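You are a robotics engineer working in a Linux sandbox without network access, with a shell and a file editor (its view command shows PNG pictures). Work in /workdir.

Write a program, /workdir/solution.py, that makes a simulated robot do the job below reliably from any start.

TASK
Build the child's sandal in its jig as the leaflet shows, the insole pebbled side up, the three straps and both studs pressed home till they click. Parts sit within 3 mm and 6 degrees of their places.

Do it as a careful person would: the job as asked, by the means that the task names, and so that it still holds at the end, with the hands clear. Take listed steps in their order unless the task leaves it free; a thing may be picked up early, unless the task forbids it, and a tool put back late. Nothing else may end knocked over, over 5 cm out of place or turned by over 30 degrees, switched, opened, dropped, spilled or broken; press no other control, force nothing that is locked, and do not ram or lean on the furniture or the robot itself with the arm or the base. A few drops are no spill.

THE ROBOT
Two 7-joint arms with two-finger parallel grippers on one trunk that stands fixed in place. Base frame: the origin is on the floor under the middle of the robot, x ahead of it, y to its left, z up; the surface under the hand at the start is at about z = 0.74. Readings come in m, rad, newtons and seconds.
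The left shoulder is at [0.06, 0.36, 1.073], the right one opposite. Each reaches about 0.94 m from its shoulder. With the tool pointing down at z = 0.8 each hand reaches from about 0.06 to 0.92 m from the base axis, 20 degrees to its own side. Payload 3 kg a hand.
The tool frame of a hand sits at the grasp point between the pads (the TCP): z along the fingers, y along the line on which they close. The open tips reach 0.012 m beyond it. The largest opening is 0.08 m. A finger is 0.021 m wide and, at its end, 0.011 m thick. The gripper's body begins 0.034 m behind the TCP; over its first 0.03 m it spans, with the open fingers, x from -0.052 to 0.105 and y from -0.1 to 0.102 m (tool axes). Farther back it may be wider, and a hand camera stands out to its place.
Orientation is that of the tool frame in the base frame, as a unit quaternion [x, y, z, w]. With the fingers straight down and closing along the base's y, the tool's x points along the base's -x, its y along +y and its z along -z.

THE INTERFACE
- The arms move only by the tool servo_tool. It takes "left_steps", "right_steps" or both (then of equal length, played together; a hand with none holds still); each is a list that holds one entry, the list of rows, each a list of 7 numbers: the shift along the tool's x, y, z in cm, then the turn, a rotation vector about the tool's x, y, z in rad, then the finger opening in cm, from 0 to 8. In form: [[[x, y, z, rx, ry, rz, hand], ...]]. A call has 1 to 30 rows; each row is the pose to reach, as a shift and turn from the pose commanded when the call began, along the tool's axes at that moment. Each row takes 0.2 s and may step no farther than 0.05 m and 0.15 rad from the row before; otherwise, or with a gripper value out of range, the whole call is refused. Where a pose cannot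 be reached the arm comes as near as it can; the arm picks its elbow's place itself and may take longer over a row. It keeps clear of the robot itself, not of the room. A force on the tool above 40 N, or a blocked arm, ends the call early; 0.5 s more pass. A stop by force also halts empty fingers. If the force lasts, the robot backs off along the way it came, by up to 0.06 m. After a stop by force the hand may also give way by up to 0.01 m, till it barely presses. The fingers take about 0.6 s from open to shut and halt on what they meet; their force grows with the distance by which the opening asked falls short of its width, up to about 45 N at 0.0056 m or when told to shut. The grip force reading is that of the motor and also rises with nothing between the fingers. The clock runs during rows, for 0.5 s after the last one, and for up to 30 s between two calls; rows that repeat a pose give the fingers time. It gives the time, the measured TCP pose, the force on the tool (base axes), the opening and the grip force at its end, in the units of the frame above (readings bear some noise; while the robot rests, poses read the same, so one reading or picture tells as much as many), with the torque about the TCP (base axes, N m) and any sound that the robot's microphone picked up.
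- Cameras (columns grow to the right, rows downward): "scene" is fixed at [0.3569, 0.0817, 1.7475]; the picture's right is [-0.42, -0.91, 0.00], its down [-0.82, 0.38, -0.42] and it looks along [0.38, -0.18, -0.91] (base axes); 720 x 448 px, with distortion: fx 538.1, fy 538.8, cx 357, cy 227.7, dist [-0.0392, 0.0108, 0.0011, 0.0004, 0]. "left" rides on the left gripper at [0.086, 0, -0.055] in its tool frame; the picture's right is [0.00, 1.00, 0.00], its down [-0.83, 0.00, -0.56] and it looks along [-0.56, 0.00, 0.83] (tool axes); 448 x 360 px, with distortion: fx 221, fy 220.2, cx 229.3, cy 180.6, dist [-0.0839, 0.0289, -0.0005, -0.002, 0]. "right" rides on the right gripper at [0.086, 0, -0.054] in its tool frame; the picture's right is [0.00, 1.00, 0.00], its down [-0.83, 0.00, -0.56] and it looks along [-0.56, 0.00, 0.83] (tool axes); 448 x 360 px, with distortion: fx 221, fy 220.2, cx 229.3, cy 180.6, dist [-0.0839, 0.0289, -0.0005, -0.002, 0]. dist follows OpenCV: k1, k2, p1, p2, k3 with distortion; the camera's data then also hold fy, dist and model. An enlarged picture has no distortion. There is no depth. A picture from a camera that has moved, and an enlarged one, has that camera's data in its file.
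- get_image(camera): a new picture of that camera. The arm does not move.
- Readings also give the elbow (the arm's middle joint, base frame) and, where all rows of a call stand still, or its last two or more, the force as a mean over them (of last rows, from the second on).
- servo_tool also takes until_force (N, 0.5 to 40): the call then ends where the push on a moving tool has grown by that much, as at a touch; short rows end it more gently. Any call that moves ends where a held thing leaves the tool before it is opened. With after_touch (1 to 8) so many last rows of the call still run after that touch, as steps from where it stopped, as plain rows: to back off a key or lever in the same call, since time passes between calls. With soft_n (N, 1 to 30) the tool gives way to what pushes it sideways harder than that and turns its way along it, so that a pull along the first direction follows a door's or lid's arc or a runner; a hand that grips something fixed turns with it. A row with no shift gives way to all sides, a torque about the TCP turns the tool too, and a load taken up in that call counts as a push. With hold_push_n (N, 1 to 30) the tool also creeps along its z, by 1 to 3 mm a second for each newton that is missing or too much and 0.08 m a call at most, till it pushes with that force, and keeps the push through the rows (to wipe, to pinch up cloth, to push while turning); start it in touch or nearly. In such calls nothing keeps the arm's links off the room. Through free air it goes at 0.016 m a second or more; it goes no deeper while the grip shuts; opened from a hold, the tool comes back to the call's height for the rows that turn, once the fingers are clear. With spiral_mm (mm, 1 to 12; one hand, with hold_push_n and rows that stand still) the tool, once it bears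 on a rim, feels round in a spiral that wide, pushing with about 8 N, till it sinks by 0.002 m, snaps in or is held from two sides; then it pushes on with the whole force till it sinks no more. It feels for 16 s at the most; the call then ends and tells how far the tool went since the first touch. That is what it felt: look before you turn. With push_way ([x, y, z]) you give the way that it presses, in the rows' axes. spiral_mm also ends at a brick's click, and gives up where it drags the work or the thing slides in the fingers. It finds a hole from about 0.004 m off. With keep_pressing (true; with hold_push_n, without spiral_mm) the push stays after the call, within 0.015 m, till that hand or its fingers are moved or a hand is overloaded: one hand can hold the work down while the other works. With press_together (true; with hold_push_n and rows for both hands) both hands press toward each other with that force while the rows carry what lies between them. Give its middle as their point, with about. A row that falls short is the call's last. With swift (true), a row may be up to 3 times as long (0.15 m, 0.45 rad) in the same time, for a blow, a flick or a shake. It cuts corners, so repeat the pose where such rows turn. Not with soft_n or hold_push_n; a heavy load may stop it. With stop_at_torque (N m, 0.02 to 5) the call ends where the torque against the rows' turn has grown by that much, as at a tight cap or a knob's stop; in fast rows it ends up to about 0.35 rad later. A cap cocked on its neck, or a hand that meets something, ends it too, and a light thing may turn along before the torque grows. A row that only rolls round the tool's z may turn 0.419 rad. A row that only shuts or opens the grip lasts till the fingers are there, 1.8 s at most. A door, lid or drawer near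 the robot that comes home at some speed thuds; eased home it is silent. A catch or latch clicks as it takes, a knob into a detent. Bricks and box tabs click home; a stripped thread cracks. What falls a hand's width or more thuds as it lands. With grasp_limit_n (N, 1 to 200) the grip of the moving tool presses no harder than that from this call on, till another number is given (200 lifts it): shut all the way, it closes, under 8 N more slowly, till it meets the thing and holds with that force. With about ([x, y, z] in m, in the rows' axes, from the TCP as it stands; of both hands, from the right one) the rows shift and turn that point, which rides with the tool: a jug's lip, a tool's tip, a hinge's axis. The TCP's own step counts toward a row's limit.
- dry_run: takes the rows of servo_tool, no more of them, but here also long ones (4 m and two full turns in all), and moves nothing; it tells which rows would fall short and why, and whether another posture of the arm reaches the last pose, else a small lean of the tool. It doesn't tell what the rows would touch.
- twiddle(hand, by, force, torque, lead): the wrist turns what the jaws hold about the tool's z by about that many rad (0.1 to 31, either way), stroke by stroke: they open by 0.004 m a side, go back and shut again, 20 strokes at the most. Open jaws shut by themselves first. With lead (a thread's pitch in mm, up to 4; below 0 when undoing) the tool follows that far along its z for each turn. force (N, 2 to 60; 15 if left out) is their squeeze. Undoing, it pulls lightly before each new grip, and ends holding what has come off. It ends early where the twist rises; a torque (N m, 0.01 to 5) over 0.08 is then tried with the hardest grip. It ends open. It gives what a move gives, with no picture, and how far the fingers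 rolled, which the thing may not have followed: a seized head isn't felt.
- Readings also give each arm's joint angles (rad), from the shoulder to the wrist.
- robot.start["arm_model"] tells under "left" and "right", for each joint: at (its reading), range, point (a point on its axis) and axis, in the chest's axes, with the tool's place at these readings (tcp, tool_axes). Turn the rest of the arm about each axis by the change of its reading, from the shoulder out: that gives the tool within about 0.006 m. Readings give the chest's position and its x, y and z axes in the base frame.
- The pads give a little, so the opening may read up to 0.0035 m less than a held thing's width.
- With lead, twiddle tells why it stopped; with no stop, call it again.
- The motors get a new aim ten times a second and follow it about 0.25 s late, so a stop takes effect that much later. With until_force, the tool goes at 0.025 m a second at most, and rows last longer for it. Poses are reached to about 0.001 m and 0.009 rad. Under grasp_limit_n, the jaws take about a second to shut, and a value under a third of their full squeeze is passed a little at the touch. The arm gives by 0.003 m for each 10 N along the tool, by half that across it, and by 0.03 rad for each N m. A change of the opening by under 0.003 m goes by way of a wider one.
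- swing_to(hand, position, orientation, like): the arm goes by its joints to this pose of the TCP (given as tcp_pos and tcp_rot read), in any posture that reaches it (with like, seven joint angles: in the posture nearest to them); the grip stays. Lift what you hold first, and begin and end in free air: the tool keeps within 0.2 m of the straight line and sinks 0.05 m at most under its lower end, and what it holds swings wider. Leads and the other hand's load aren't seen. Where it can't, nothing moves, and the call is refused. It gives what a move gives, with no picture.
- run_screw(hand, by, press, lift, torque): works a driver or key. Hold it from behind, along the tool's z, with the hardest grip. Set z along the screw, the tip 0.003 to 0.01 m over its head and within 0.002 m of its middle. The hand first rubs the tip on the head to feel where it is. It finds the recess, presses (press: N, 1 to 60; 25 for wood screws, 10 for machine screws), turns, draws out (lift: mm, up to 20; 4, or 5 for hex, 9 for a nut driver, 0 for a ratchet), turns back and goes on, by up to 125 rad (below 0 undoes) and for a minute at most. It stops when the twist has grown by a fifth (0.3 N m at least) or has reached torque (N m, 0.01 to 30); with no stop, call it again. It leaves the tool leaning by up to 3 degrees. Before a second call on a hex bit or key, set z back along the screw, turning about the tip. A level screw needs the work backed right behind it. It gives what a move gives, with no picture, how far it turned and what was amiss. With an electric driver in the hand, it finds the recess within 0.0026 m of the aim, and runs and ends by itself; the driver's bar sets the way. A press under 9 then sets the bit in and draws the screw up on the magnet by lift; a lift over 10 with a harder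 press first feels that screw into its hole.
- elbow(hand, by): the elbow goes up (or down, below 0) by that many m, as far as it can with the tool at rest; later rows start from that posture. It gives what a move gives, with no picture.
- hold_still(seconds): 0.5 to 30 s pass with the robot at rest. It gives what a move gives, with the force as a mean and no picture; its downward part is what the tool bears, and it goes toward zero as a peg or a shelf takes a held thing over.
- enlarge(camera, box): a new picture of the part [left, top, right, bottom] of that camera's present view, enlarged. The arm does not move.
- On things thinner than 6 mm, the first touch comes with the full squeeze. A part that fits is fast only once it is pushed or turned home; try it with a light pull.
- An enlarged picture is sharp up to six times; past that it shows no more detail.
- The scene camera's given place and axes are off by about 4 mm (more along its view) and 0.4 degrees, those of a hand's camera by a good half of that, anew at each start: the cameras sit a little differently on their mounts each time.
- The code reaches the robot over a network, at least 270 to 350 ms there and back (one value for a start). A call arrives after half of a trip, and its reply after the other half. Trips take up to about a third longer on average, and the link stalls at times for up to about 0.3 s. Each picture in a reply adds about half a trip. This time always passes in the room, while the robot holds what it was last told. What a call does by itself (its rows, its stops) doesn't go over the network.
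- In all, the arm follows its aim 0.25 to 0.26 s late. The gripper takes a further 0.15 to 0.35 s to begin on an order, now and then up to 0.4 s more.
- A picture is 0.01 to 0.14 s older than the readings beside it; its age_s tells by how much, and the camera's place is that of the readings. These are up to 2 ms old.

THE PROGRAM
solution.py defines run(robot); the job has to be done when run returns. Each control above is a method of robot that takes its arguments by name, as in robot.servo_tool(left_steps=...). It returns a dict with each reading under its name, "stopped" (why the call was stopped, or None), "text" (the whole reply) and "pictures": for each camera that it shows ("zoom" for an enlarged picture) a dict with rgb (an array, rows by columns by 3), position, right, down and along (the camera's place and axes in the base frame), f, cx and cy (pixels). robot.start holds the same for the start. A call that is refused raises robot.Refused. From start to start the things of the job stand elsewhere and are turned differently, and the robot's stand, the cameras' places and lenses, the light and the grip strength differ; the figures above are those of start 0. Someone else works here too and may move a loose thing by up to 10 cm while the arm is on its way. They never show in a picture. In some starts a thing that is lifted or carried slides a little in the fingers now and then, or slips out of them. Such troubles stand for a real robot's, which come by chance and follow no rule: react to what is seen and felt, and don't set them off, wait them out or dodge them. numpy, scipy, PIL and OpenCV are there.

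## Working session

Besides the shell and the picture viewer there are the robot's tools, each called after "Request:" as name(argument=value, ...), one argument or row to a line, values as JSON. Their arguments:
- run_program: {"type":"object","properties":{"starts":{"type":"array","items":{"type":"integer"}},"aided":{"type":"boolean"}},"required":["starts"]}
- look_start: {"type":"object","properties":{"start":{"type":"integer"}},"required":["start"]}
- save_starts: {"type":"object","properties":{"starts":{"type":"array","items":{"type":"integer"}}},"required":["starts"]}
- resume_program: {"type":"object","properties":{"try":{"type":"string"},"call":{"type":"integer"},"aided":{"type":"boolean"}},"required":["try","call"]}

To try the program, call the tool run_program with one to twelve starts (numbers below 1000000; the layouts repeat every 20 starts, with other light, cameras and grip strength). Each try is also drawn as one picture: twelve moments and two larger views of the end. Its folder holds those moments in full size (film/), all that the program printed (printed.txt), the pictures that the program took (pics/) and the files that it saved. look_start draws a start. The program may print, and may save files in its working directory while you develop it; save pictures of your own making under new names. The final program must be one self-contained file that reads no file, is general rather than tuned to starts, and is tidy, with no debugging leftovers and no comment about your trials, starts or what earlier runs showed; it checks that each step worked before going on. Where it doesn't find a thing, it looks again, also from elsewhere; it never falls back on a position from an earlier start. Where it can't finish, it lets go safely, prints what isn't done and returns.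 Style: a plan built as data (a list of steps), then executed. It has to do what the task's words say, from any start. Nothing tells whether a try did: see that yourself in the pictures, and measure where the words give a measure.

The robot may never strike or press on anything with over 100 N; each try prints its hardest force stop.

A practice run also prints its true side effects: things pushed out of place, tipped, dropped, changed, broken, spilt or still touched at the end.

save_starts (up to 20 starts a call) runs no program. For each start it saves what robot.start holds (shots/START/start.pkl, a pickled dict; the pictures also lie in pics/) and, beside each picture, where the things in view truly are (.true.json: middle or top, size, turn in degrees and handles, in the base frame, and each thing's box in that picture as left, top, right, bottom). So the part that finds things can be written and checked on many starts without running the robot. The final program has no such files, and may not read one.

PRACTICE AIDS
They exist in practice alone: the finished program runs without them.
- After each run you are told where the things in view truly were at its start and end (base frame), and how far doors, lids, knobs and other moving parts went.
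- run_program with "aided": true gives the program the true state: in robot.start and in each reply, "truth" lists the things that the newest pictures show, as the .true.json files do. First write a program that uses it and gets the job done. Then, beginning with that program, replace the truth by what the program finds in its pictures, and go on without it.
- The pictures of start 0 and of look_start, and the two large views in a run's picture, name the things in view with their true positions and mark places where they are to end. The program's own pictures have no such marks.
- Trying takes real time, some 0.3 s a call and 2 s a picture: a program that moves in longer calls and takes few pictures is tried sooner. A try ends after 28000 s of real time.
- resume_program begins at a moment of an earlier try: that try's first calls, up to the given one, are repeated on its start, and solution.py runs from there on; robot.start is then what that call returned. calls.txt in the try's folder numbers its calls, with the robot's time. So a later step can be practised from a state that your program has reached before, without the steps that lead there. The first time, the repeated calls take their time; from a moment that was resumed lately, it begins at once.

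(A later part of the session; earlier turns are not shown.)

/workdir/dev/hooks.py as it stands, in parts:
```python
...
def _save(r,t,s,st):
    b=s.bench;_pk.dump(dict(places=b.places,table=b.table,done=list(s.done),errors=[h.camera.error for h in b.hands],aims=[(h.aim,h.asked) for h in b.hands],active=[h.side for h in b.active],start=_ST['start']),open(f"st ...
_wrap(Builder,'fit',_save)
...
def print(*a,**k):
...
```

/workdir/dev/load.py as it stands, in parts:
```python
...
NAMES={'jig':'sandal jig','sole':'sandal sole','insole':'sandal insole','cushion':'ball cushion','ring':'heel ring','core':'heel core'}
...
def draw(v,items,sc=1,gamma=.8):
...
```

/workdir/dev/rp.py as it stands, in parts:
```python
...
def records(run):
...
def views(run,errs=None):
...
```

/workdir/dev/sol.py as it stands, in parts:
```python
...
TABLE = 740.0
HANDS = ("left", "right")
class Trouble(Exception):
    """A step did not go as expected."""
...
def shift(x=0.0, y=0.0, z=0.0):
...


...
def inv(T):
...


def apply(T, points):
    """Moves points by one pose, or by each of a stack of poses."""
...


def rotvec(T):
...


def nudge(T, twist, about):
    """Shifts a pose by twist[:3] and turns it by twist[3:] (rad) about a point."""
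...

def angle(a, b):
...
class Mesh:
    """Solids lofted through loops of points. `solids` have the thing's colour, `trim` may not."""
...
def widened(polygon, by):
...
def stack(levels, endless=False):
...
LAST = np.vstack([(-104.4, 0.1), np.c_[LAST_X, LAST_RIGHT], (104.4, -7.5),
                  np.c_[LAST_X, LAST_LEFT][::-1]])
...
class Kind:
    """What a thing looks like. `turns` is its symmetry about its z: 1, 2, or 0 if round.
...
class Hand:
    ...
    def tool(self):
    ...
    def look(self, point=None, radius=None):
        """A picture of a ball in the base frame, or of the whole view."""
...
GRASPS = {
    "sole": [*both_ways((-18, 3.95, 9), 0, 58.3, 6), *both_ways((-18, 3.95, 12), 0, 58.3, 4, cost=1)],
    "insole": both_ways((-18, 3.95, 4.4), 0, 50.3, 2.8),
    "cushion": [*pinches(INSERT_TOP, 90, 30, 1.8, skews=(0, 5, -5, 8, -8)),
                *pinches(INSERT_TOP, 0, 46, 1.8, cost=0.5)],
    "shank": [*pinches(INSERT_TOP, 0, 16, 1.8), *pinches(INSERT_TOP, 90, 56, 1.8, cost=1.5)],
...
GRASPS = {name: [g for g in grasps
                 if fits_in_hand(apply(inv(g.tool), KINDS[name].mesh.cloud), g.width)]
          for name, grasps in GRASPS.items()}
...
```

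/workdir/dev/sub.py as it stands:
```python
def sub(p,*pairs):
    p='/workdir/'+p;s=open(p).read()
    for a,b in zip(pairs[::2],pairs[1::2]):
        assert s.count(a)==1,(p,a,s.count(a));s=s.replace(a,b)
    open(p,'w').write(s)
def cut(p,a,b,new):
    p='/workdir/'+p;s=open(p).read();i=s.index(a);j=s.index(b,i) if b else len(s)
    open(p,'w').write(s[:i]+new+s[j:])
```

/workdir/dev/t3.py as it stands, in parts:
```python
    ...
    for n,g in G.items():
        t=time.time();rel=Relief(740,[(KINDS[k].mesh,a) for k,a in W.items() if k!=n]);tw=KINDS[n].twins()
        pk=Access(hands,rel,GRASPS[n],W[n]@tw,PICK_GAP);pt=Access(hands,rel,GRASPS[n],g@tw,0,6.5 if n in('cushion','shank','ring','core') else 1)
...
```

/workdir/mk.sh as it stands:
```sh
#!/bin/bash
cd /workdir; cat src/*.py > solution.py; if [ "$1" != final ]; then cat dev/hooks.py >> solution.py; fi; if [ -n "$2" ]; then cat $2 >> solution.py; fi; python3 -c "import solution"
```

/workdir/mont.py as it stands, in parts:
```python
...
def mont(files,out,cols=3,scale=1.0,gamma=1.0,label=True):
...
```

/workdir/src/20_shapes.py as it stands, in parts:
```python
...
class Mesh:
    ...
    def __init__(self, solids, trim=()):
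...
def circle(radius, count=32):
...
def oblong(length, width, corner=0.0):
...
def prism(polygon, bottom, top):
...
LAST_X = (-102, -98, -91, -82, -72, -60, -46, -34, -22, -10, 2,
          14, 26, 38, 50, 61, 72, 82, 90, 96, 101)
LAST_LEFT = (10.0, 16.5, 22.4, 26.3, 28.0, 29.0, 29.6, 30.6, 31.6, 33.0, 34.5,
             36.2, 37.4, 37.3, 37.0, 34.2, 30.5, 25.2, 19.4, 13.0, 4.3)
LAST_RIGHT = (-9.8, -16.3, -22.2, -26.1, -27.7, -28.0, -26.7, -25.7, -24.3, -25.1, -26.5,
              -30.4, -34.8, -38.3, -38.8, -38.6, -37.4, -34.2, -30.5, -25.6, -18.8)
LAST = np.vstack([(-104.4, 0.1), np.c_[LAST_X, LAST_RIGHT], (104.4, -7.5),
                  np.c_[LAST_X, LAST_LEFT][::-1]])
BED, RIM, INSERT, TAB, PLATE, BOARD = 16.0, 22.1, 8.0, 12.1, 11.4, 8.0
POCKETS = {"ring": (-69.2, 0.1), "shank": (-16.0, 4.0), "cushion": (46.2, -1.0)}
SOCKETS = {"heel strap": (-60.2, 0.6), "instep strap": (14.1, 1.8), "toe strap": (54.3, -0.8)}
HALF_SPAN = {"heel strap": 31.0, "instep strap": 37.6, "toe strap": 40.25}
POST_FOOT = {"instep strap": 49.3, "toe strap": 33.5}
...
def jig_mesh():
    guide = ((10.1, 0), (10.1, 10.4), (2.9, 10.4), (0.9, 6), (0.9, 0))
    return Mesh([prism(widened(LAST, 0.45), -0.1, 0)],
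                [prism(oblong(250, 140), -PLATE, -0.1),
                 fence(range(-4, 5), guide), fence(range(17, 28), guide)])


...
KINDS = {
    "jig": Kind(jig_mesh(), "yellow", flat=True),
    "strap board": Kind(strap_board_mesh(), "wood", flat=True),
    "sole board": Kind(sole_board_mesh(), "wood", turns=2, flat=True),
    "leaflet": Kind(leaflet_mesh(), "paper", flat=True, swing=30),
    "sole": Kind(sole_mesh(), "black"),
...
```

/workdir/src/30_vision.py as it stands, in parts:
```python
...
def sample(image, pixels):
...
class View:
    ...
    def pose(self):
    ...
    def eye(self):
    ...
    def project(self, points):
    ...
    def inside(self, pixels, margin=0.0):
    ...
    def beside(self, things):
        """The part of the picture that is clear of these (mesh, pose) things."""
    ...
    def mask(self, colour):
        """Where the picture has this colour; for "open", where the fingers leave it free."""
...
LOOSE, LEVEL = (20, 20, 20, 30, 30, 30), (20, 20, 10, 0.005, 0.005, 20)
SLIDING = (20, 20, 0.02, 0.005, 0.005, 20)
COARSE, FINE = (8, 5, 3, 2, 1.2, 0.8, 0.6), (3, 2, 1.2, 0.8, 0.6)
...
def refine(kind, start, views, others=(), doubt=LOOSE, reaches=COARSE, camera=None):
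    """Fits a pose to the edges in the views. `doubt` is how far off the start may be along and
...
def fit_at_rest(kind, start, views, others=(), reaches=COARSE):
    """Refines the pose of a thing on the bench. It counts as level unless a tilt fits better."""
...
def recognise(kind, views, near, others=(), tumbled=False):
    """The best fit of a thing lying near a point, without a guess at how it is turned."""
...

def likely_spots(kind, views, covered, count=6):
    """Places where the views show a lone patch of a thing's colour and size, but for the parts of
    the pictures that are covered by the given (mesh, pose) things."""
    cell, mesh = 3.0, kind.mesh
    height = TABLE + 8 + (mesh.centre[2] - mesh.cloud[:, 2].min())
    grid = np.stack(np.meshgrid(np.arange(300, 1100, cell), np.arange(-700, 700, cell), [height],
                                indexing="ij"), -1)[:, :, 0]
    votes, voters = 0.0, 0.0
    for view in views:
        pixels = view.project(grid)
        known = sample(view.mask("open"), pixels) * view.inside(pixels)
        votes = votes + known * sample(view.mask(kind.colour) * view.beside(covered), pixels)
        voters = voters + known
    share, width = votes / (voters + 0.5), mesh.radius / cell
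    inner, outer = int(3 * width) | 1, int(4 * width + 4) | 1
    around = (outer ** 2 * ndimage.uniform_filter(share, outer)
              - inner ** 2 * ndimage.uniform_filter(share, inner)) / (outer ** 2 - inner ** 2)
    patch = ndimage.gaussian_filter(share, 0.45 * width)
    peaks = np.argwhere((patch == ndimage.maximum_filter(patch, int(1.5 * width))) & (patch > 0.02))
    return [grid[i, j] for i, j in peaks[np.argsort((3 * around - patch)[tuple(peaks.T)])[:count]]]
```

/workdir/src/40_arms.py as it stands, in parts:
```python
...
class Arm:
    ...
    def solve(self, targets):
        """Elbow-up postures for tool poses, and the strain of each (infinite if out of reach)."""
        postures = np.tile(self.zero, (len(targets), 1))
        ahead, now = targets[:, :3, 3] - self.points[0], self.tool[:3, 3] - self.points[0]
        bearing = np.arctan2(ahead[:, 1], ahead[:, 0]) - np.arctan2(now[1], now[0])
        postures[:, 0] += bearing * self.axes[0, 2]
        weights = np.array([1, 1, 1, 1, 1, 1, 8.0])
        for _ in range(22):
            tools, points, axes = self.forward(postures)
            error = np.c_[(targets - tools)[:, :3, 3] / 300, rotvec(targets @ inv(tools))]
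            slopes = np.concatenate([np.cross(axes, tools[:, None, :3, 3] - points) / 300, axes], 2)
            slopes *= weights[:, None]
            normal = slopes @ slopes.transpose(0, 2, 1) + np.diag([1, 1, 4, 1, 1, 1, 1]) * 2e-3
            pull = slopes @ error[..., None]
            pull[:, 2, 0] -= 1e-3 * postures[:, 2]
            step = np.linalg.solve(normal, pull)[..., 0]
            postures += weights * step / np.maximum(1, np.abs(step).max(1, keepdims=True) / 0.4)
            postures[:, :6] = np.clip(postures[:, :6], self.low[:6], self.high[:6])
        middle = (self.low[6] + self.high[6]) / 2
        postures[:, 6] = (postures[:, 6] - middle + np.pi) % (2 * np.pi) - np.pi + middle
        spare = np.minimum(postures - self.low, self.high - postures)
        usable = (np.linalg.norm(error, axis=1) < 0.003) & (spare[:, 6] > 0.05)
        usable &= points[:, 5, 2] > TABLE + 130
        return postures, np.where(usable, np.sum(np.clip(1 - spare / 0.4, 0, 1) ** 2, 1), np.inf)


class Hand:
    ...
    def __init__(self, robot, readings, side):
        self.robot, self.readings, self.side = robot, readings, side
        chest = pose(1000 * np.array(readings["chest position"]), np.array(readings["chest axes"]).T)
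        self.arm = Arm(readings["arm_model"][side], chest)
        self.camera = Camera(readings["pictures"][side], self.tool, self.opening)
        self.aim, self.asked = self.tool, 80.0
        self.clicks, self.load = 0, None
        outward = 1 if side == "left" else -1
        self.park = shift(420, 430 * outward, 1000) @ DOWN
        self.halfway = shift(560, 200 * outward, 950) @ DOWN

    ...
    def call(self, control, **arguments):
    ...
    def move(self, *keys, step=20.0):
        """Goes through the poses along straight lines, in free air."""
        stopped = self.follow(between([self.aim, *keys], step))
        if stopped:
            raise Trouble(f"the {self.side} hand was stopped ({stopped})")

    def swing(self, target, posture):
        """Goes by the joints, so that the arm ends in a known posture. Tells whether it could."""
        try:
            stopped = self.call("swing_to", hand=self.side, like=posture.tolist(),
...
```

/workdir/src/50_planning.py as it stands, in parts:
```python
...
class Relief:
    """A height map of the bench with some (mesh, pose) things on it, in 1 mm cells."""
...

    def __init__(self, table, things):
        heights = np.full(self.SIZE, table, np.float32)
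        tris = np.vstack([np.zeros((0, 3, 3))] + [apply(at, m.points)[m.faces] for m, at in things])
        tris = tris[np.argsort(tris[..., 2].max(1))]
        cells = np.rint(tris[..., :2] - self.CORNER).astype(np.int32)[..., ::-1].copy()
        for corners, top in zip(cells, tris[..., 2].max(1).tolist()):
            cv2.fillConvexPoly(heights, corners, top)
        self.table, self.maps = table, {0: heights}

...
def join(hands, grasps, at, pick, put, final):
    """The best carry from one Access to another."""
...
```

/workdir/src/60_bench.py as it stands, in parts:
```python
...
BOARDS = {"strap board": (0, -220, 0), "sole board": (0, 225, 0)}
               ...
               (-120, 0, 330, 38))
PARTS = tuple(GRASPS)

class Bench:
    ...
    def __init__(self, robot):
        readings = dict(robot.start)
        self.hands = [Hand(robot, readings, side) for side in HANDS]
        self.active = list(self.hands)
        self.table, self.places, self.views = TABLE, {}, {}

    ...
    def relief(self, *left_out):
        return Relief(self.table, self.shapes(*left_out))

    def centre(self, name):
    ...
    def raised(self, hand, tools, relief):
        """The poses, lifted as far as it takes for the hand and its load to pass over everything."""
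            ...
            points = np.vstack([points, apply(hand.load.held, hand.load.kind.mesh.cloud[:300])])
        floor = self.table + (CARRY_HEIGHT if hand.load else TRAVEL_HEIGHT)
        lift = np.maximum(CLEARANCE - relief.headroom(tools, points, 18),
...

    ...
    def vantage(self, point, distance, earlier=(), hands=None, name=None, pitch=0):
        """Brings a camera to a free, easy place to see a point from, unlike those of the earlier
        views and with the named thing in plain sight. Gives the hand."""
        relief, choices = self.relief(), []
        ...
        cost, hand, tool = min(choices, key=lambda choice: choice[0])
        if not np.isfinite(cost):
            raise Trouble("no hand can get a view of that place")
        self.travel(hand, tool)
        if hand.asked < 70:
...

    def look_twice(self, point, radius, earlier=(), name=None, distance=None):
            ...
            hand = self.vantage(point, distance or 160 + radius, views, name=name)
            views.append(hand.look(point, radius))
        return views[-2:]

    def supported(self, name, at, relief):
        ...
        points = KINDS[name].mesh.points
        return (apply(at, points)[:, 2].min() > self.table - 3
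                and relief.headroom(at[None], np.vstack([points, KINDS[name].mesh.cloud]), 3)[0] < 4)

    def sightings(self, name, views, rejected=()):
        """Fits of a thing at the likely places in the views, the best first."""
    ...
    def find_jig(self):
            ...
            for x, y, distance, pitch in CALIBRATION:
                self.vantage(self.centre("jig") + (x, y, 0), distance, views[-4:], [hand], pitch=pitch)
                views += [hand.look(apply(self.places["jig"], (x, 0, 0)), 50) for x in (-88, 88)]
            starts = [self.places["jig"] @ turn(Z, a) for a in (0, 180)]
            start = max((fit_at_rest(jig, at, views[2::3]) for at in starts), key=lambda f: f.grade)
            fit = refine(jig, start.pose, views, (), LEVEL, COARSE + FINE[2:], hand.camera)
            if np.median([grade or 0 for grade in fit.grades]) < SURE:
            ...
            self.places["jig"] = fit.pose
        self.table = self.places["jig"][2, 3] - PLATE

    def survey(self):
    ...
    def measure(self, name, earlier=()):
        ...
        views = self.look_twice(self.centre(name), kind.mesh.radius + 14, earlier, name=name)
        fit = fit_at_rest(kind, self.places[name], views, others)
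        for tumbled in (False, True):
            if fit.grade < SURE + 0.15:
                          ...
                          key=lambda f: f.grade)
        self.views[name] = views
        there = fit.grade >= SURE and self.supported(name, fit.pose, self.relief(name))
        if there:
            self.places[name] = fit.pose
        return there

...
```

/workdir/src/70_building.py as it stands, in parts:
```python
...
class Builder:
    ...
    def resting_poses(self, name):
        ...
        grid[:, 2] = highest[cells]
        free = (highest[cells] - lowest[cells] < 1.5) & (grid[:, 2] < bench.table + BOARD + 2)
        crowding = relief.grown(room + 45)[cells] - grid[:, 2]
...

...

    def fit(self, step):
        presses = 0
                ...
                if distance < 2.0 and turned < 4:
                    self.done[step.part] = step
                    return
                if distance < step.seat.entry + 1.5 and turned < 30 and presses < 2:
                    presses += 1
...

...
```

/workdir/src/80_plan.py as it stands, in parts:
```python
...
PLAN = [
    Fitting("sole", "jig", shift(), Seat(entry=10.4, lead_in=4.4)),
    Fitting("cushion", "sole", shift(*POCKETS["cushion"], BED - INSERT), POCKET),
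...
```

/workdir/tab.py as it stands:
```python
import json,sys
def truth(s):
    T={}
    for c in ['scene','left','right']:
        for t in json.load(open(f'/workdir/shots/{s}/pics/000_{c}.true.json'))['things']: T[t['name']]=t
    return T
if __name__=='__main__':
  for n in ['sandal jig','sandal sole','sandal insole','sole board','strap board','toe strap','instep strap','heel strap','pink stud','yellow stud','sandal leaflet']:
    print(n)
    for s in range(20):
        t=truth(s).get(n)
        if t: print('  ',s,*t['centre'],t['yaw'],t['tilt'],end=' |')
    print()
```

```bash
cd /workdir/dev && python3 - <<'E'
from sub import *
sub('src/20_shapes.py','''LAST = np.vstack([(-104.4, 0.1), np.c_[LAST_X, LAST_RIGHT], (104.4, -7.5),
                  np.c_[LAST_X, LAST_LEFT][::-1]])
BED, RIM, INSERT, TAB, PLATE, BOARD = 16.0, 22.1, 8.0, 12.1, 11.4, 8.0
POCKETS = {"ring": (-69.2, 0.1), "shank": (-16.0, 4.0), "cushion": (46.2, -1.0)}
SOCKETS = {"heel strap": (-60.2, 0.6), "instep strap": (14.1, 1.8), "toe strap": (54.3, -0.8)}
''','''LAST = np.vstack([(-104.0, 0.1), np.c_[LAST_X, LAST_RIGHT], (104.0, -7.5),
                  np.c_[LAST_X, LAST_LEFT][::-1]])
BED, RIM, INSERT, TAB, PLATE, BOARD = 16.0, 22.0, 8.0, 12.0, 12.0, 8.0
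POCKETS = {"ring": (-69.0, 0.1), "shank": (-16.0, 4.0), "cushion": (46.0, -1.0)}
SOCKETS = {"heel strap": (-60.0, 0.6), "instep strap": (14.0, 1.8), "toe strap": (54.1, -0.8)}
''','guide = ((10.1, 0), (10.1, 10.4), (2.9, 10.4), (0.9, 6), (0.9, 0))','guide = ((10.15, 0), (10.15, 10), (3, 10), (0.6, 6), (0.6, 0))','prism(oblong(250, 140), -PLATE','prism(oblong(248.8, 138.8), -PLATE')
import numpy as np,textwrap,re
s=open('/workdir/src/20_shapes.py').read()
for n in('LAST_X','LAST_LEFT','LAST_RIGHT'):
    m=re.search(n+r' = (\([^)]*\))',s);v=np.round(np.array(eval(m.group(1)))*.9965,1).tolist()
    s=s.replace(m.group(0),textwrap.fill(f'{n} = ({", ".join(map(str,v))})',90,subsequent_indent=' '*(len(n)+4)))
open('/workdir/src/20_shapes.py','w').write(s)
sub('src/80_plan.py','entry=10.4, lead_in=4.4','entry=10, lead_in=4')
sub('src/40_arms.py','shift(420, 430 * outward, 1000)','shift(380, 550 * outward, 1000)','''        usable &= points[:, 5, 2] > TABLE + 130
''','''        usable &= points[:, 5, 2] > TABLE + 130
        usable &= points[:, 6, 1] * np.sign(self.points[0, 1]) > -290
''')
sub('src/60_bench.py','''            fit = refine(jig, start.pose, views, (), LEVEL, COARSE''','''            fit = refine(jig, start.pose, views, (), SLIDING, COARSE''','''        self.table = self.places["jig"][2, 3] - PLATE
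''','','self.table, self.places, self.views = TABLE, {}, {}','self.places, self.views = {}, {}','Relief(self.table, ','Relief(','floor = self.table +','floor = TABLE +','> self.table - 3','> TABLE - 3')
sub('src/50_planning.py','def __init__(self, table, things)','def __init__(self, things)','np.full(self.SIZE, table,','np.full(self.SIZE, TABLE,','self.table, self.maps = table, {0: heights}','self.maps = {0: heights}')
sub('src/70_building.py','bench.table','TABLE')
sub('src/30_vision.py','SLIDING = (20, 20, 0.02,','SLIDING = (20, 20, 0.002,')
sub('dev/hooks.py','table=b.table,','')
sub('dev/t3.py','Relief(740,','Relief(')
E
cat > c1.py <<'E'
from load import *
from rp import *
np.set_printoptions(precision=2,suppress=True,linewidth=200)
E=lambda cam:np.r_[cam.error[:3,3],1000*rotvec(cam.error)]
for run,last,J in (('012',46,shift(665,15,752)),('013_start2',36,shift(665,15,752)),('013_start3',36,shift(615,15,752))):
  V,c=views(run);jig=KINDS['jig']
  for h in HANDS:
    vs=[v for k,v in V.items() if 4<k<=last and v.camera is c[h]]
    c[h].error=np.eye(4)
    f=refine(jig,J,vs,(),SLIDING,COARSE+FINE[2:],c[h]);print(run,h,f.pose[:3,3]-J[:3,3],np.degrees(rotvec(f.pose))[2].round(2),E(c[h]),np.array([g or 0 for g in f.grades]))
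vs=[v for k,v in V.items() if 36<k<=55];ims=[]
for v in vs[:4]:
    im=draw(v,[]);im2=im.copy();im2[v.mask('grey')>0]=(255,0,255);u=v.project(np.array([614,-375,766.])).astype(int)
    cv2.circle(im2,tuple(u.tolist()),40,(0,255,0));ims+=[im,im2]
mont(ims[::2]+ims[1::2],'../pics/m.png',4,.9)
E
python3 c1.py
```

```text
012 left [-0.31  0.47 -0.  ] -0.32 [ 1.04 -2.46  0.94 -2.72 -0.96  5.31] [0.82 0.88 0.79 0.66 0.73 0.77 0.78 0.87 0.73 0.64 0.74 0.77]
012 right [-0.14  0.2   0.  ] -0.42 [ 0.08  2.05  4.59 -3.32 -3.64  5.1 ] [0.85 0.81 0.72 0.66 0.81 0.76 0.87 0.84 0.78 0.77 0.83 0.74]
013_start2 left [-0.52  0.59 -0.  ] 0.01 [-0.19 -1.39  1.05  0.8   3.37 -0.14] [0.67 0.81 0.61 0.83 0.87 0.7  0.8  0.82 0.61 0.88]
013_start2 right [-0.09  0.22  0.  ] 0.11 [-0.23  2.4   4.68 -2.28 -1.76 -4.99] [0.75 0.61 0.82 0.69 0.83 0.85 0.8  0.83 0.64 0.75]
013_start3 left [ 0.67  0.09 -0.  ] 0.13 [-0.09  0.36 -2.46 -0.93  3.98 -3.65] [0.75 0.73 0.67 0.68 0.78 0.76 0.82 0.83 0.63 0.86]
013_start3 right [ 0.03 -0.08  0.  ] 0.21 [ 2.12  0.85  0.53 -0.41 -1.95 -5.11] [0.61 0.74 0.59 0.63 0.76 0.83 0.73 0.78 0.59 0.83]
```

View /workdir/pics/m.png

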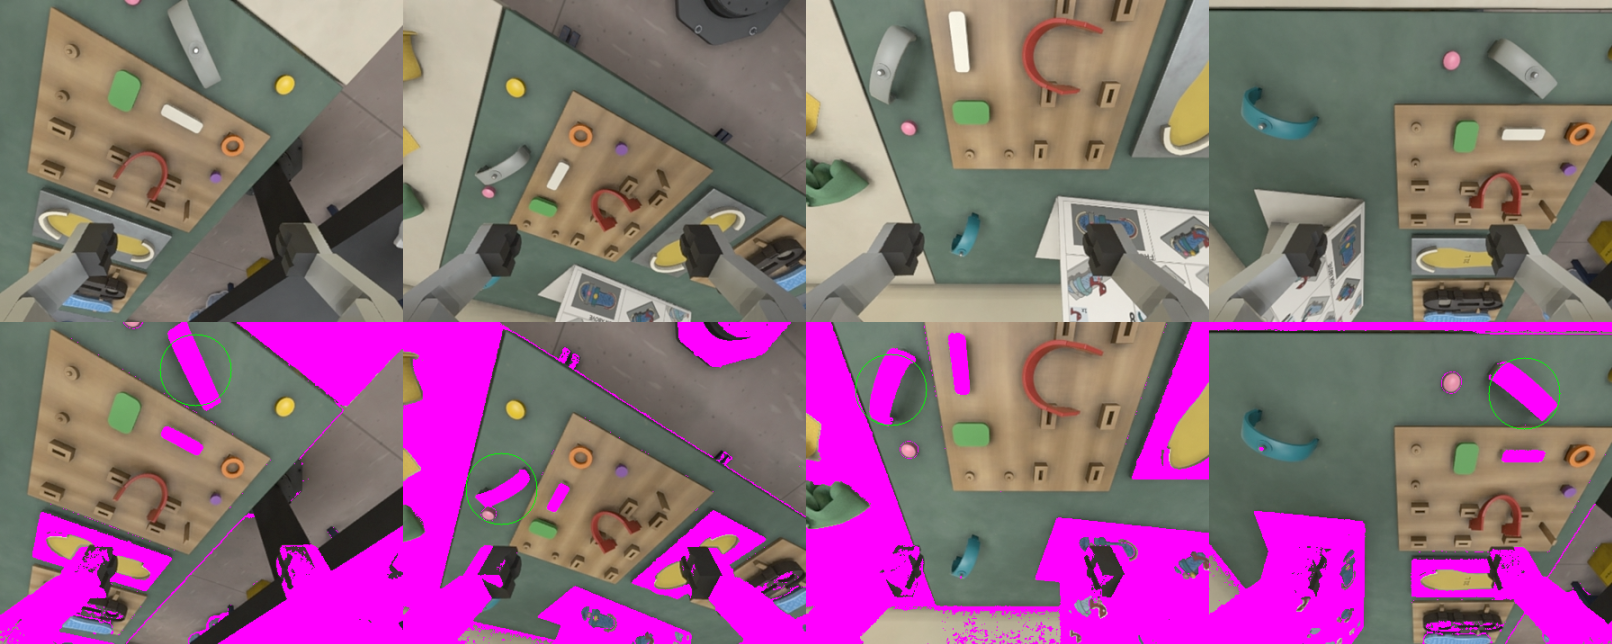

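```bash
cd /workdir/dev && python3 - <<'E'
from sub import *
cut('src/30_vision.py','def likely_spots',None,'''def likely_spots(kind, views, covered, count=6):
    """Places where the views show a patch of a thing's colour and size, but for the parts of the
    pictures that are covered by the given (mesh, pose) things."""
    cell, mesh = 3.0, kind.mesh
    height, width = TABLE + 8 + (mesh.centre[2] - mesh.cloud[:, 2].min()), mesh.radius / cell
    grid = np.stack(np.meshgrid(np.arange(250, 1100, cell), np.arange(-750, 750, cell), [height],
                                indexing="ij"), -1)[:, :, 0]
    votes, voters = 0.0, 0.0
    for view in views:
        pixels = view.project(grid)
        known = sample(view.mask("open"), pixels) * view.inside(pixels)
        coloured = known * sample(view.mask(kind.colour) * view.beside(covered), pixels)
        labels = ndimage.label(ndimage.binary_opening(coloured > 0.5))[0]
        too_large = np.bincount(labels.ravel()) > 8 * (width + 2) ** 2
        too_large[0] = False
        votes = votes + coloured * ~ndimage.binary_dilation(too_large[labels], iterations=2)
        voters = voters + known
    share = votes / (voters + 1)
    patch = ndimage.gaussian_filter(share, 0.45 * width) - ndimage.gaussian_filter(share, width)
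    patch *= np.hypot(grid[..., 0], grid[..., 1] / 2) < 1030
    peaks = np.argwhere((patch == ndimage.maximum_filter(patch, int(1.5 * width))) & (patch > 0.01))
    return [grid[i, j] for i, j in peaks[np.argsort(-patch[tuple(peaks.T)])[:count]]]
''')
sub('src/60_bench.py','''        if not np.isfinite(cost):
            raise Trouble("no hand can get a view of that place")
''','''        if not np.isfinite(cost):
            return None
''','Gives the hand."""','Gives the hand, if one can."""','''            views.append(hand.look(point, radius))
        return views[-2:]
''','''            views += [hand.look(point, radius)] if hand else []
        return views[len(earlier):]
''','''                self.vantage(self.centre("jig") + (x, y, 0), distance, views[-4:], [hand], pitch=pitch)
                views += [hand.look(apply(self.places["jig"], (x, 0, 0)), 50) for x in (-88, 88)]
''','''                if self.vantage(self.centre("jig") + (x, y, 0), distance, views[-4:], [hand], pitch=pitch):
                    views += [hand.look(end, 50) for end in apply(self.places["jig"], JIG_ENDS)]
''','PARTS = tuple(GRASPS)','JIG_ENDS = ((-88, 0, 0), (88, 0, 0))\nPARTS = tuple(GRASPS)',
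'''        fit = fit_at_rest(kind, self.places[name], views, others)
        for tumbled''','''        self.views[name] = views
        if not views:
            return False
        fit = fit_at_rest(kind, self.places[name], views, others)
        for tumbled''','''        self.views[name] = views
        there''','''        there''')
sub('src/70_building.py','''                    self.done[step.part] = step
                    return
''','''                    self.settle(step)
                    return
''','''    def fit(self, step):''','''    def settle(self, step):
        """Notes a part as done: level and at its height, but where it was measured to the sides."""
        at, goal, kind = self.bench.places[step.part], self.goal(step), KINDS[step.part]
        twins = goal @ kind.twins()
        twin = twins[np.linalg.norm(rotvec(at @ inv(twins)), axis=1).argmin()]
        aside = (apply(at, kind.mesh.centre) - apply(goal, kind.mesh.centre)) * (1, 1, 0)
        spin = rotvec(at @ inv(twin)) * Z * bool(kind.turns)
        self.bench.places[step.part] = nudge(goal, np.r_[aside, spin], apply(goal, kind.mesh.centre))
        self.done[step.part] = step

    def fit(self, step):''')
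E
cat > t4.py <<'E'
from load import *
from rp import *
import re
class B(Bench):
    def __init__(s): s.places,s.views={},{}
for run in sys.argv[1:]:
    V,c=views(run);st=int(glob.glob(f'../runs/{run}*')[0].split('start')[1]);T=truth(st%20);J=shift(1000*T['sandal jig']['centre'][0],1000*T['sandal jig']['centre'][1],752)
    log=open(glob.glob(f'../runs/{run}*')[0]+'/dev.txt').read();k0=int(re.search(r'\[(\d+) \d+s\] jig',log).group(1));k1=int(re.search(r'\[(\d+) \d+s\] sight sole',log).group(1))
    if run<'014':
      for h in HANDS:
        vs=[v for k,v in V.items() if 4<k<=k0 and v.camera is c[h]]
        if run!='011': c[h].error=np.eye(4);refine(KINDS['jig'],J,vs,(),SLIDING,COARSE+FINE[2:],c[h])
    vs=[V[k] for k in V if k0<k<=k1]
    b=B();b.places['jig']=J;b.places['leaflet']=recognise(KINDS['leaflet'],[v for k,v in V.items() if k<=4],b.centre('jig')+(290,0,120)).pose
    for name,place in BOARDS.items():
        spot=apply(b.places['jig'],place);near=sorted(vs,key=lambda view:np.linalg.norm(view.project(spot)-view.size/2));b.places[name]=recognise(KINDS[name],near[:4],spot).pose
    o=[]
    for n in PARTS:
        t=time.time();f=b.sightings(n,vs);tr=T.get(NAMES.get(n,n))
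        o.append(f'{n}: '+(f"{f[0].grade:.2f} d{np.linalg.norm((apply(f[0].pose,KINDS[n].mesh.centre)-1000*np.array(tr['centre']))[:2]) if tr else -1:.0f} t{angle(f[0].pose[:3,2],Z):.0f}" if f else '-')+(f' {time.time()-t:.0f}s' if time.time()-t>3 else ''))
        if f: b.places[n]=f[0].pose
    print(run,' | '.join(o))
E
export OMP_NUM_THREADS=1 OPENBLAS_NUM_THREADS=1; python3 t4.py 011 012 & sleep 3; python3 t4.py 013_start2 013_start3; wait; cd ..; ./mk.sh
```

```text
013_start2 sole: 0.65 d1 t0 4s | insole: 0.80 d0 t0 | cushion: 0.74 d0 t0 | shank: 0.82 d0 t0 | ring: 0.69 d0 t0 | core: 0.75 d0 t0 | toe strap: 0.73 d0 t0 | instep strap: 0.75 d0 t0 | heel strap: 0.79 d0 t0 | pink stud: 0.83 d0 t0 | yellow stud: 0.77 d0 t0
013_start3 sole: 0.58 d1 t0 3s | insole: 0.86 d1 t0 | cushion: 0.64 d0 t20 | shank: 0.62 d0 t35 | ring: 0.65 d1 t0 | core: 0.75 d1 t0 | toe strap: 0.67 d1 t0 | instep strap: 0.71 d1 t0 | heel strap: 0.74 d0 t45 10s | pink stud: 0.80 d1 t0 | yellow stud: 0.68 d2 t30
011 sole: 0.55 d1 t0 3s | insole: 0.72 d1 t1 | cushion: 0.76 d1 t0 | shank: 0.83 d1 t0 | ring: 0.67 d1 t0 | core: 0.78 d1 t0 | toe strap: 0.73 d1 t0 | instep strap: 0.79 d2 t0 | heel strap: 0.73 d1 t0 | pink stud: 0.80 d1 t0 | yellow stud: 0.76 d1 t0
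012 sole: 0.58 d1 t1 | insole: 0.75 d2 t1 | cushion: 0.61 d0 t0 | shank: 0.49 d1 t0 9s | ring: 0.51 d0 t15 3s | core: 0.56 d1 t19 | toe strap: 0.44 d4 t13 10s | instep strap: 0.54 d2 t1 | heel strap: 0.72 d1 t2 | pink stud: 0.48 d0 t0 4s | yellow stud: 0.46 d1 t0 4s
```

```bash
cd /workdir/dev && cat > c5.py <<'E'
from load import *
from rp import *
from scipy.optimize import least_squares
np.set_printoptions(precision=2,suppress=True,linewidth=200)
jig=KINDS['jig']
YEL=Kind(Mesh([prism(widened(LAST,.45),-.1,0)]),'yellow',flat=True)
E=lambda cam:np.r_[cam.error[:3,3],1000*rotvec(cam.error)]
for run,last,J in (('012',46,shift(665,15,752)),('013_start2',36,shift(665,15,752)),('013_start3',36,shift(615,15,752))):
    V,c=views(run)
    for h in HANDS:
        vs=[v for k,v in V.items() if 4<k<=last and v.camera is c[h]];c[h].error=np.eye(4)
        f=refine(jig,J,vs,(),SLIDING,COARSE+FINE[2:],c[h]);D=[]
        for i,v in enumerate(vs):
            g=refine(jig,f.pose,[v],(),(5,5,.001,.001,.001,.001),FINE*2);p=apply(g.pose,((-88,88)[i%2],0,3))
            D.append((i%2,v.stated,(v.project(p)-v.middle)/v.f))
        def res(x):
            E=nudge(np.eye(4),np.r_[x[:3],x[3:6]/1000],np.zeros(3));r=[]
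            for i,S,m in D:
                p=apply(J,((-88,88)[i],0,3))+np.r_[x[6+2*i:8+2*i],0];l=apply(inv(S@E),p);u=l[:2]/l[2];r+=list((u-m)*l[2])
            return np.r_[r,x[:6]*.15/[2.5,2.5,2.5,4,4,4]]
        s=least_squares(res,np.zeros(10));print(run,h,'joint',E(c[h]),'pts',s.x[:6],s.x[6:],'rms',s.fun[:-6].std().round(3))
        if run[-1]=='3': print(s.fun[:-6].reshape(-1,2).T)
mont([draw(v,[(jig.mesh,f.pose)],1) for v in vs[:8]],'../pics/m.png',4,.9)
E
python3 c5.py
```

```text
012 left joint [ 1.04 -2.46  0.94 -2.72 -0.96  5.31] pts [ 1.43 -2.25  1.37 -1.69 -2.36  4.58] [-0.22  1.07 -0.47  0.11] rms 0.126
012 right joint [ 0.08  2.05  4.59 -3.32 -3.64  5.1 ] pts [ 0.15  2.06  5.48 -2.92 -3.85  1.02] [ 0.3   0.52 -0.55 -0.12] rms 0.107
013_start2 left joint [-0.19 -1.39  1.05  0.8   3.37 -0.14] pts [ 0.03 -1.11  1.47  1.61  2.75  0.51] [-0.27  0.53 -0.78  0.51] rms 0.187
013_start2 right joint [-0.23  2.4   4.68 -2.28 -1.76 -4.99] pts [ 0.05  2.7   5.   -1.05 -2.65 -5.13] [ 0.14 -0.03 -0.22  0.3 ] rms 0.184
013_start3 left joint [-0.09  0.36 -2.46 -0.93  3.98 -3.65] pts [ 0.61  0.64 -2.28  0.04  1.81 -3.63] [0.68 0.09 0.53 0.41] rms 0.183
[[ 0.05  0.05 -0.18 -0.08  0.12 -0.16 -0.03  0.11 -0.05  0.18]
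 [-0.15 -0.25  0.25  0.36 -0.1  -0.01  0.39 -0.09 -0.24 -0.16]]
013_start3 right joint [ 2.12  0.85  0.53 -0.41 -1.95 -5.11] pts [ 1.76  1.07  1.19  0.22 -1.18 -4.21] [ 0.35 -0.28 -0.35  0.12] rms 0.153
[[ 0.11  0.02  0.18  0.07 -0.12  0.12  0.06 -0.16 -0.14 -0.14]
 [-0.21 -0.24  0.26 -0.28  0.21  0.01  0.14  0.06 -0.02  0.06]]
```

View /workdir/pics/m.png

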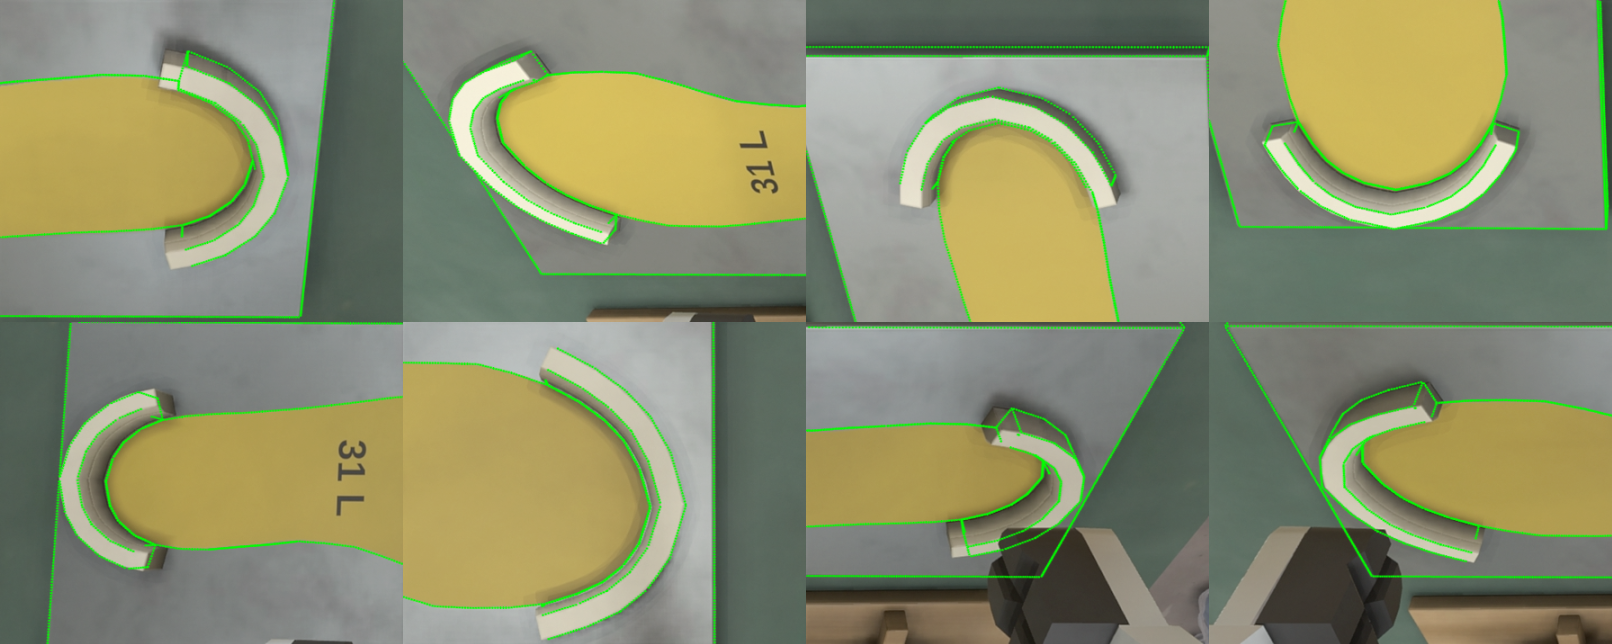

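```bash
cd /workdir/dev && python3 - <<'E'
from load import *
from rp import *
np.set_printoptions(precision=2,suppress=True,linewidth=200)
V,c=views('013_start3');R=records('013_start3')
for k in range(5,36):
    if k in V and k+1 in V:
        a,b=V[k],V[k+1];m=a.camera.stated_mount;t=a.tool@m
        f=lambda p,q:np.r_[np.linalg.norm((p-q)[:3,3]),1000*np.linalg.norm(rotvec(p@inv(q)))]
        print(k,R[k-1][0],f(t,a.stated),f(a.stated,b.stated),R[k][2]['pictures']['zoom']['age_s'])
E
```

```text
7 swing_to [1.02 2.96] [0.28 0.56] 0.024
10 swing_to [0.55 2.08] [0.1  0.15] 0.018
13 swing_to [0.98 3.26] [0.14 0.61] 0.035
16 swing_to [0.41 2.08] [0.14 0.33] 0.048
19 swing_to [0.66 2.8 ] [0.1  0.15] 0.027
23 swing_to [0.65 2.38] [0.32 0.67] 0.021
26 swing_to [0.38 1.74] [0.   0.23] 0.027
29 swing_to [0.81 3.14] [0.1  0.11] 0.046
32 swing_to [0.5  2.97] [0.1  0.32] 0.041
35 swing_to [0.27 3.24] [0.14 0.4 ] 0.019
```

```bash
cd /workdir/dev && python3 - <<'E'
from sub import *
sub('src/40_arms.py','''            raise Trouble(f"the {self.side} hand was stopped ({stopped})")
        return True
''','''            raise Trouble(f"the {self.side} hand was stopped ({stopped})")
        if self.load:
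            self.call("hold_still", seconds=0.5)
        return True
''')
E
cat > lg.sh <<'E'
#!/bin/bash
# lg.sh run [pattern to drop]
for d in /workdir/runs/$1*; do echo "== $(basename $d)"; grep -v -E -e '\] sight' -e 'measure.*True' -e "${2:-zzzz}" $d/dev.txt | sed 's/\.,/,/g; s/\.\]/]/g; s/^\[\([0-9]*\) [0-9]*s\]/\1/' | cut -c1-${3:-170}; done
E
chmod +x lg.sh; cd ..; ./mk.sh
```

```text
(no output)
```

Request:
run_program(
  starts=[2,3],
  aided=true,
)

```text
start 2: the program ran to its end; ended at 921 s after 483 calls; force stops 0; side effects: none; picture: runs/014_start2/film.png
truly, at the start (base frame, m): sandal jig middle [0.665, 0.015, 0.751], turned -90.0 degrees; sandal sole middle [0.702, 0.18, 0.769], turned -86.0 degrees; heel ring middle [0.56, -0.295, 0.76], turned -90.0 degrees; heel core middle [0.55, -0.235, 0.76], turned -90.0 degrees; shank middle [0.64, -0.295, 0.76], turned -90.0 degrees; ball cushion middle [0.717, -0.29, 0.76], turned -90.0 degrees; sandal insole middle [0.693, 0.304, 0.762], turned -86.0 degrees; toe strap middle [0.492, -0.248, 0.766], turned -93.0 degrees; instep strap middle [0.629, -0.388, 0.774], turned -15.0 degrees; heel strap middle [0.586, -0.155, 0.779], turned -90.0 degrees; pink stud middle [0.707, -0.228, 0.754], turned -151.0 degrees; yellow stud middle [0.788, -0.362, 0.746], turned 105.0 degrees; strap board middle [0.665, -0.205, 0.766], turned -90.0 degrees; sole board middle [0.698, 0.24, 0.749], turned -86.0 degrees; yellow duster middle [0.651, -0.574, 0.754]
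truly, at the end (base frame, m): sandal jig middle [0.665, 0.015, 0.751], turned -90.0 degrees; sandal sole middle [0.665, 0.015, 0.763], turned -90.0 degrees; heel core middle [0.595, 0.014, 0.764], turned -39.0 degrees; shank middle [0.648, 0.02, 0.764], turned 90.0 degrees; ball cushion middle [0.711, 0.016, 0.764], turned -90.0 degrees; sandal insole middle [0.664, 0.016, 0.772], turned -90.0 degrees; toe strap middle [0.719, 0.016, 0.788], turned -89.0 degrees; instep strap middle [0.679, 0.018, 0.796], turned -90.0 degrees; heel strap middle [0.586, 0.016, 0.791], turned -90.0 degrees; pink stud middle [0.719, 0.016, 0.814], turned 133.0 degrees; yellow stud middle [0.679, 0.018, 0.83], turned 48.0 degrees; yellow-banded insole pair middle [0.544, 0.62, 0.749], turned -177.0 degrees; yellow duster middle [0.651, -0.574, 0.754]; green-banded insole pair middle [0.638, 0.62, 0.749], turned 178.0 degrees; orange-banded insole pair middle [0.732, 0.62, 0.749], turned -178.0 degrees
ring: the ring has slid too far in the fingers; looking again.
The sandal is built.

start 3: the program ran to its end; ended at 438 s after 206 calls; force stops 0; side effects: none; picture: runs/014_start3/film.png
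truly, at the start (base frame, m): sandal jig middle [0.615, 0.015, 0.751], turned -90.0 degrees; sandal sole middle [0.605, 0.184, 0.769], turned -88.0 degrees; heel ring middle [0.51, -0.295, 0.76], turned -90.0 degrees; heel core middle [0.5, -0.235, 0.76], turned -90.0 degrees; shank middle [0.59, -0.295, 0.76], turned -90.0 degrees; ball cushion middle [0.667, -0.29, 0.76], turned -90.0 degrees; sandal insole middle [0.601, 0.309, 0.762], turned -88.0 degrees; toe strap middle [0.614, -0.375, 0.766], turned 148.0 degrees; instep strap middle [0.908, -0.324, 0.774], turned 149.0 degrees; heel strap middle [0.601, -0.186, 0.76], turned -11.0 degrees; pink stud middle [0.695, -0.383, 0.746], turned 144.0 degrees; yellow stud middle [0.498, -0.394, 0.746], turned -137.0 degrees; sole board middle [0.603, 0.244, 0.749], turned -88.0 degrees; strap board middle [0.615, -0.205, 0.766], turned -90.0 degrees
truly, at the end (base frame, m): sandal jig middle [0.615, 0.015, 0.751], turned -90.0 degrees; sandal sole middle [0.614, 0.014, 0.763], turned -90.0 degrees; heel ring middle [0.51, -0.295, 0.76], turned -90.0 degrees; heel core middle [0.5, -0.235, 0.76], turned -90.0 degrees; shank middle [0.59, -0.296, 0.76], turned -90.0 degrees; ball cushion middle [0.661, 0.013, 0.764], turned -89.0 degrees; sandal insole middle [0.601, 0.309, 0.762], turned -88.0 degrees; toe strap middle [0.614, -0.375, 0.766], turned 148.0 degrees; instep strap middle [0.908, -0.324, 0.774], turned 149.0 degrees; heel strap middle [0.601, -0.186, 0.76], turned -11.0 degrees; pink stud middle [0.695, -0.383, 0.746], turned 144.0 degrees; yellow stud middle [0.498, -0.394, 0.746], turned -137.0 degrees; yellow duster middle [0.6, -0.574, 0.754]; green-banded insole pair middle [0.588, 0.62,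 0.749], turned 178.0 degrees; orange-banded insole pair middle [0.682, 0.619, 0.749], turned -178.0 degrees; sample label middle [0.783, 0.605, 0.815], turned -90.0 degrees
shank: the shank is not as it should be in the fingers; looking again.
shank: no hand can take the shank to its place; looking again.
shank: no hand can take the shank to its place; looking again.
shank: the shank has moved; looking again.
shank: the shank has moved; looking again.
shank: the shank has moved; looking again.
shank: the shank has moved; looking again.
shank: the shank has moved; looking again.
shank: the shank has moved; looking again.
Stopped, because the shank would not go in. Not done: shank, ring, core, insole, toe strap, instep strap, heel strap, pink stud, yellow stud.
```

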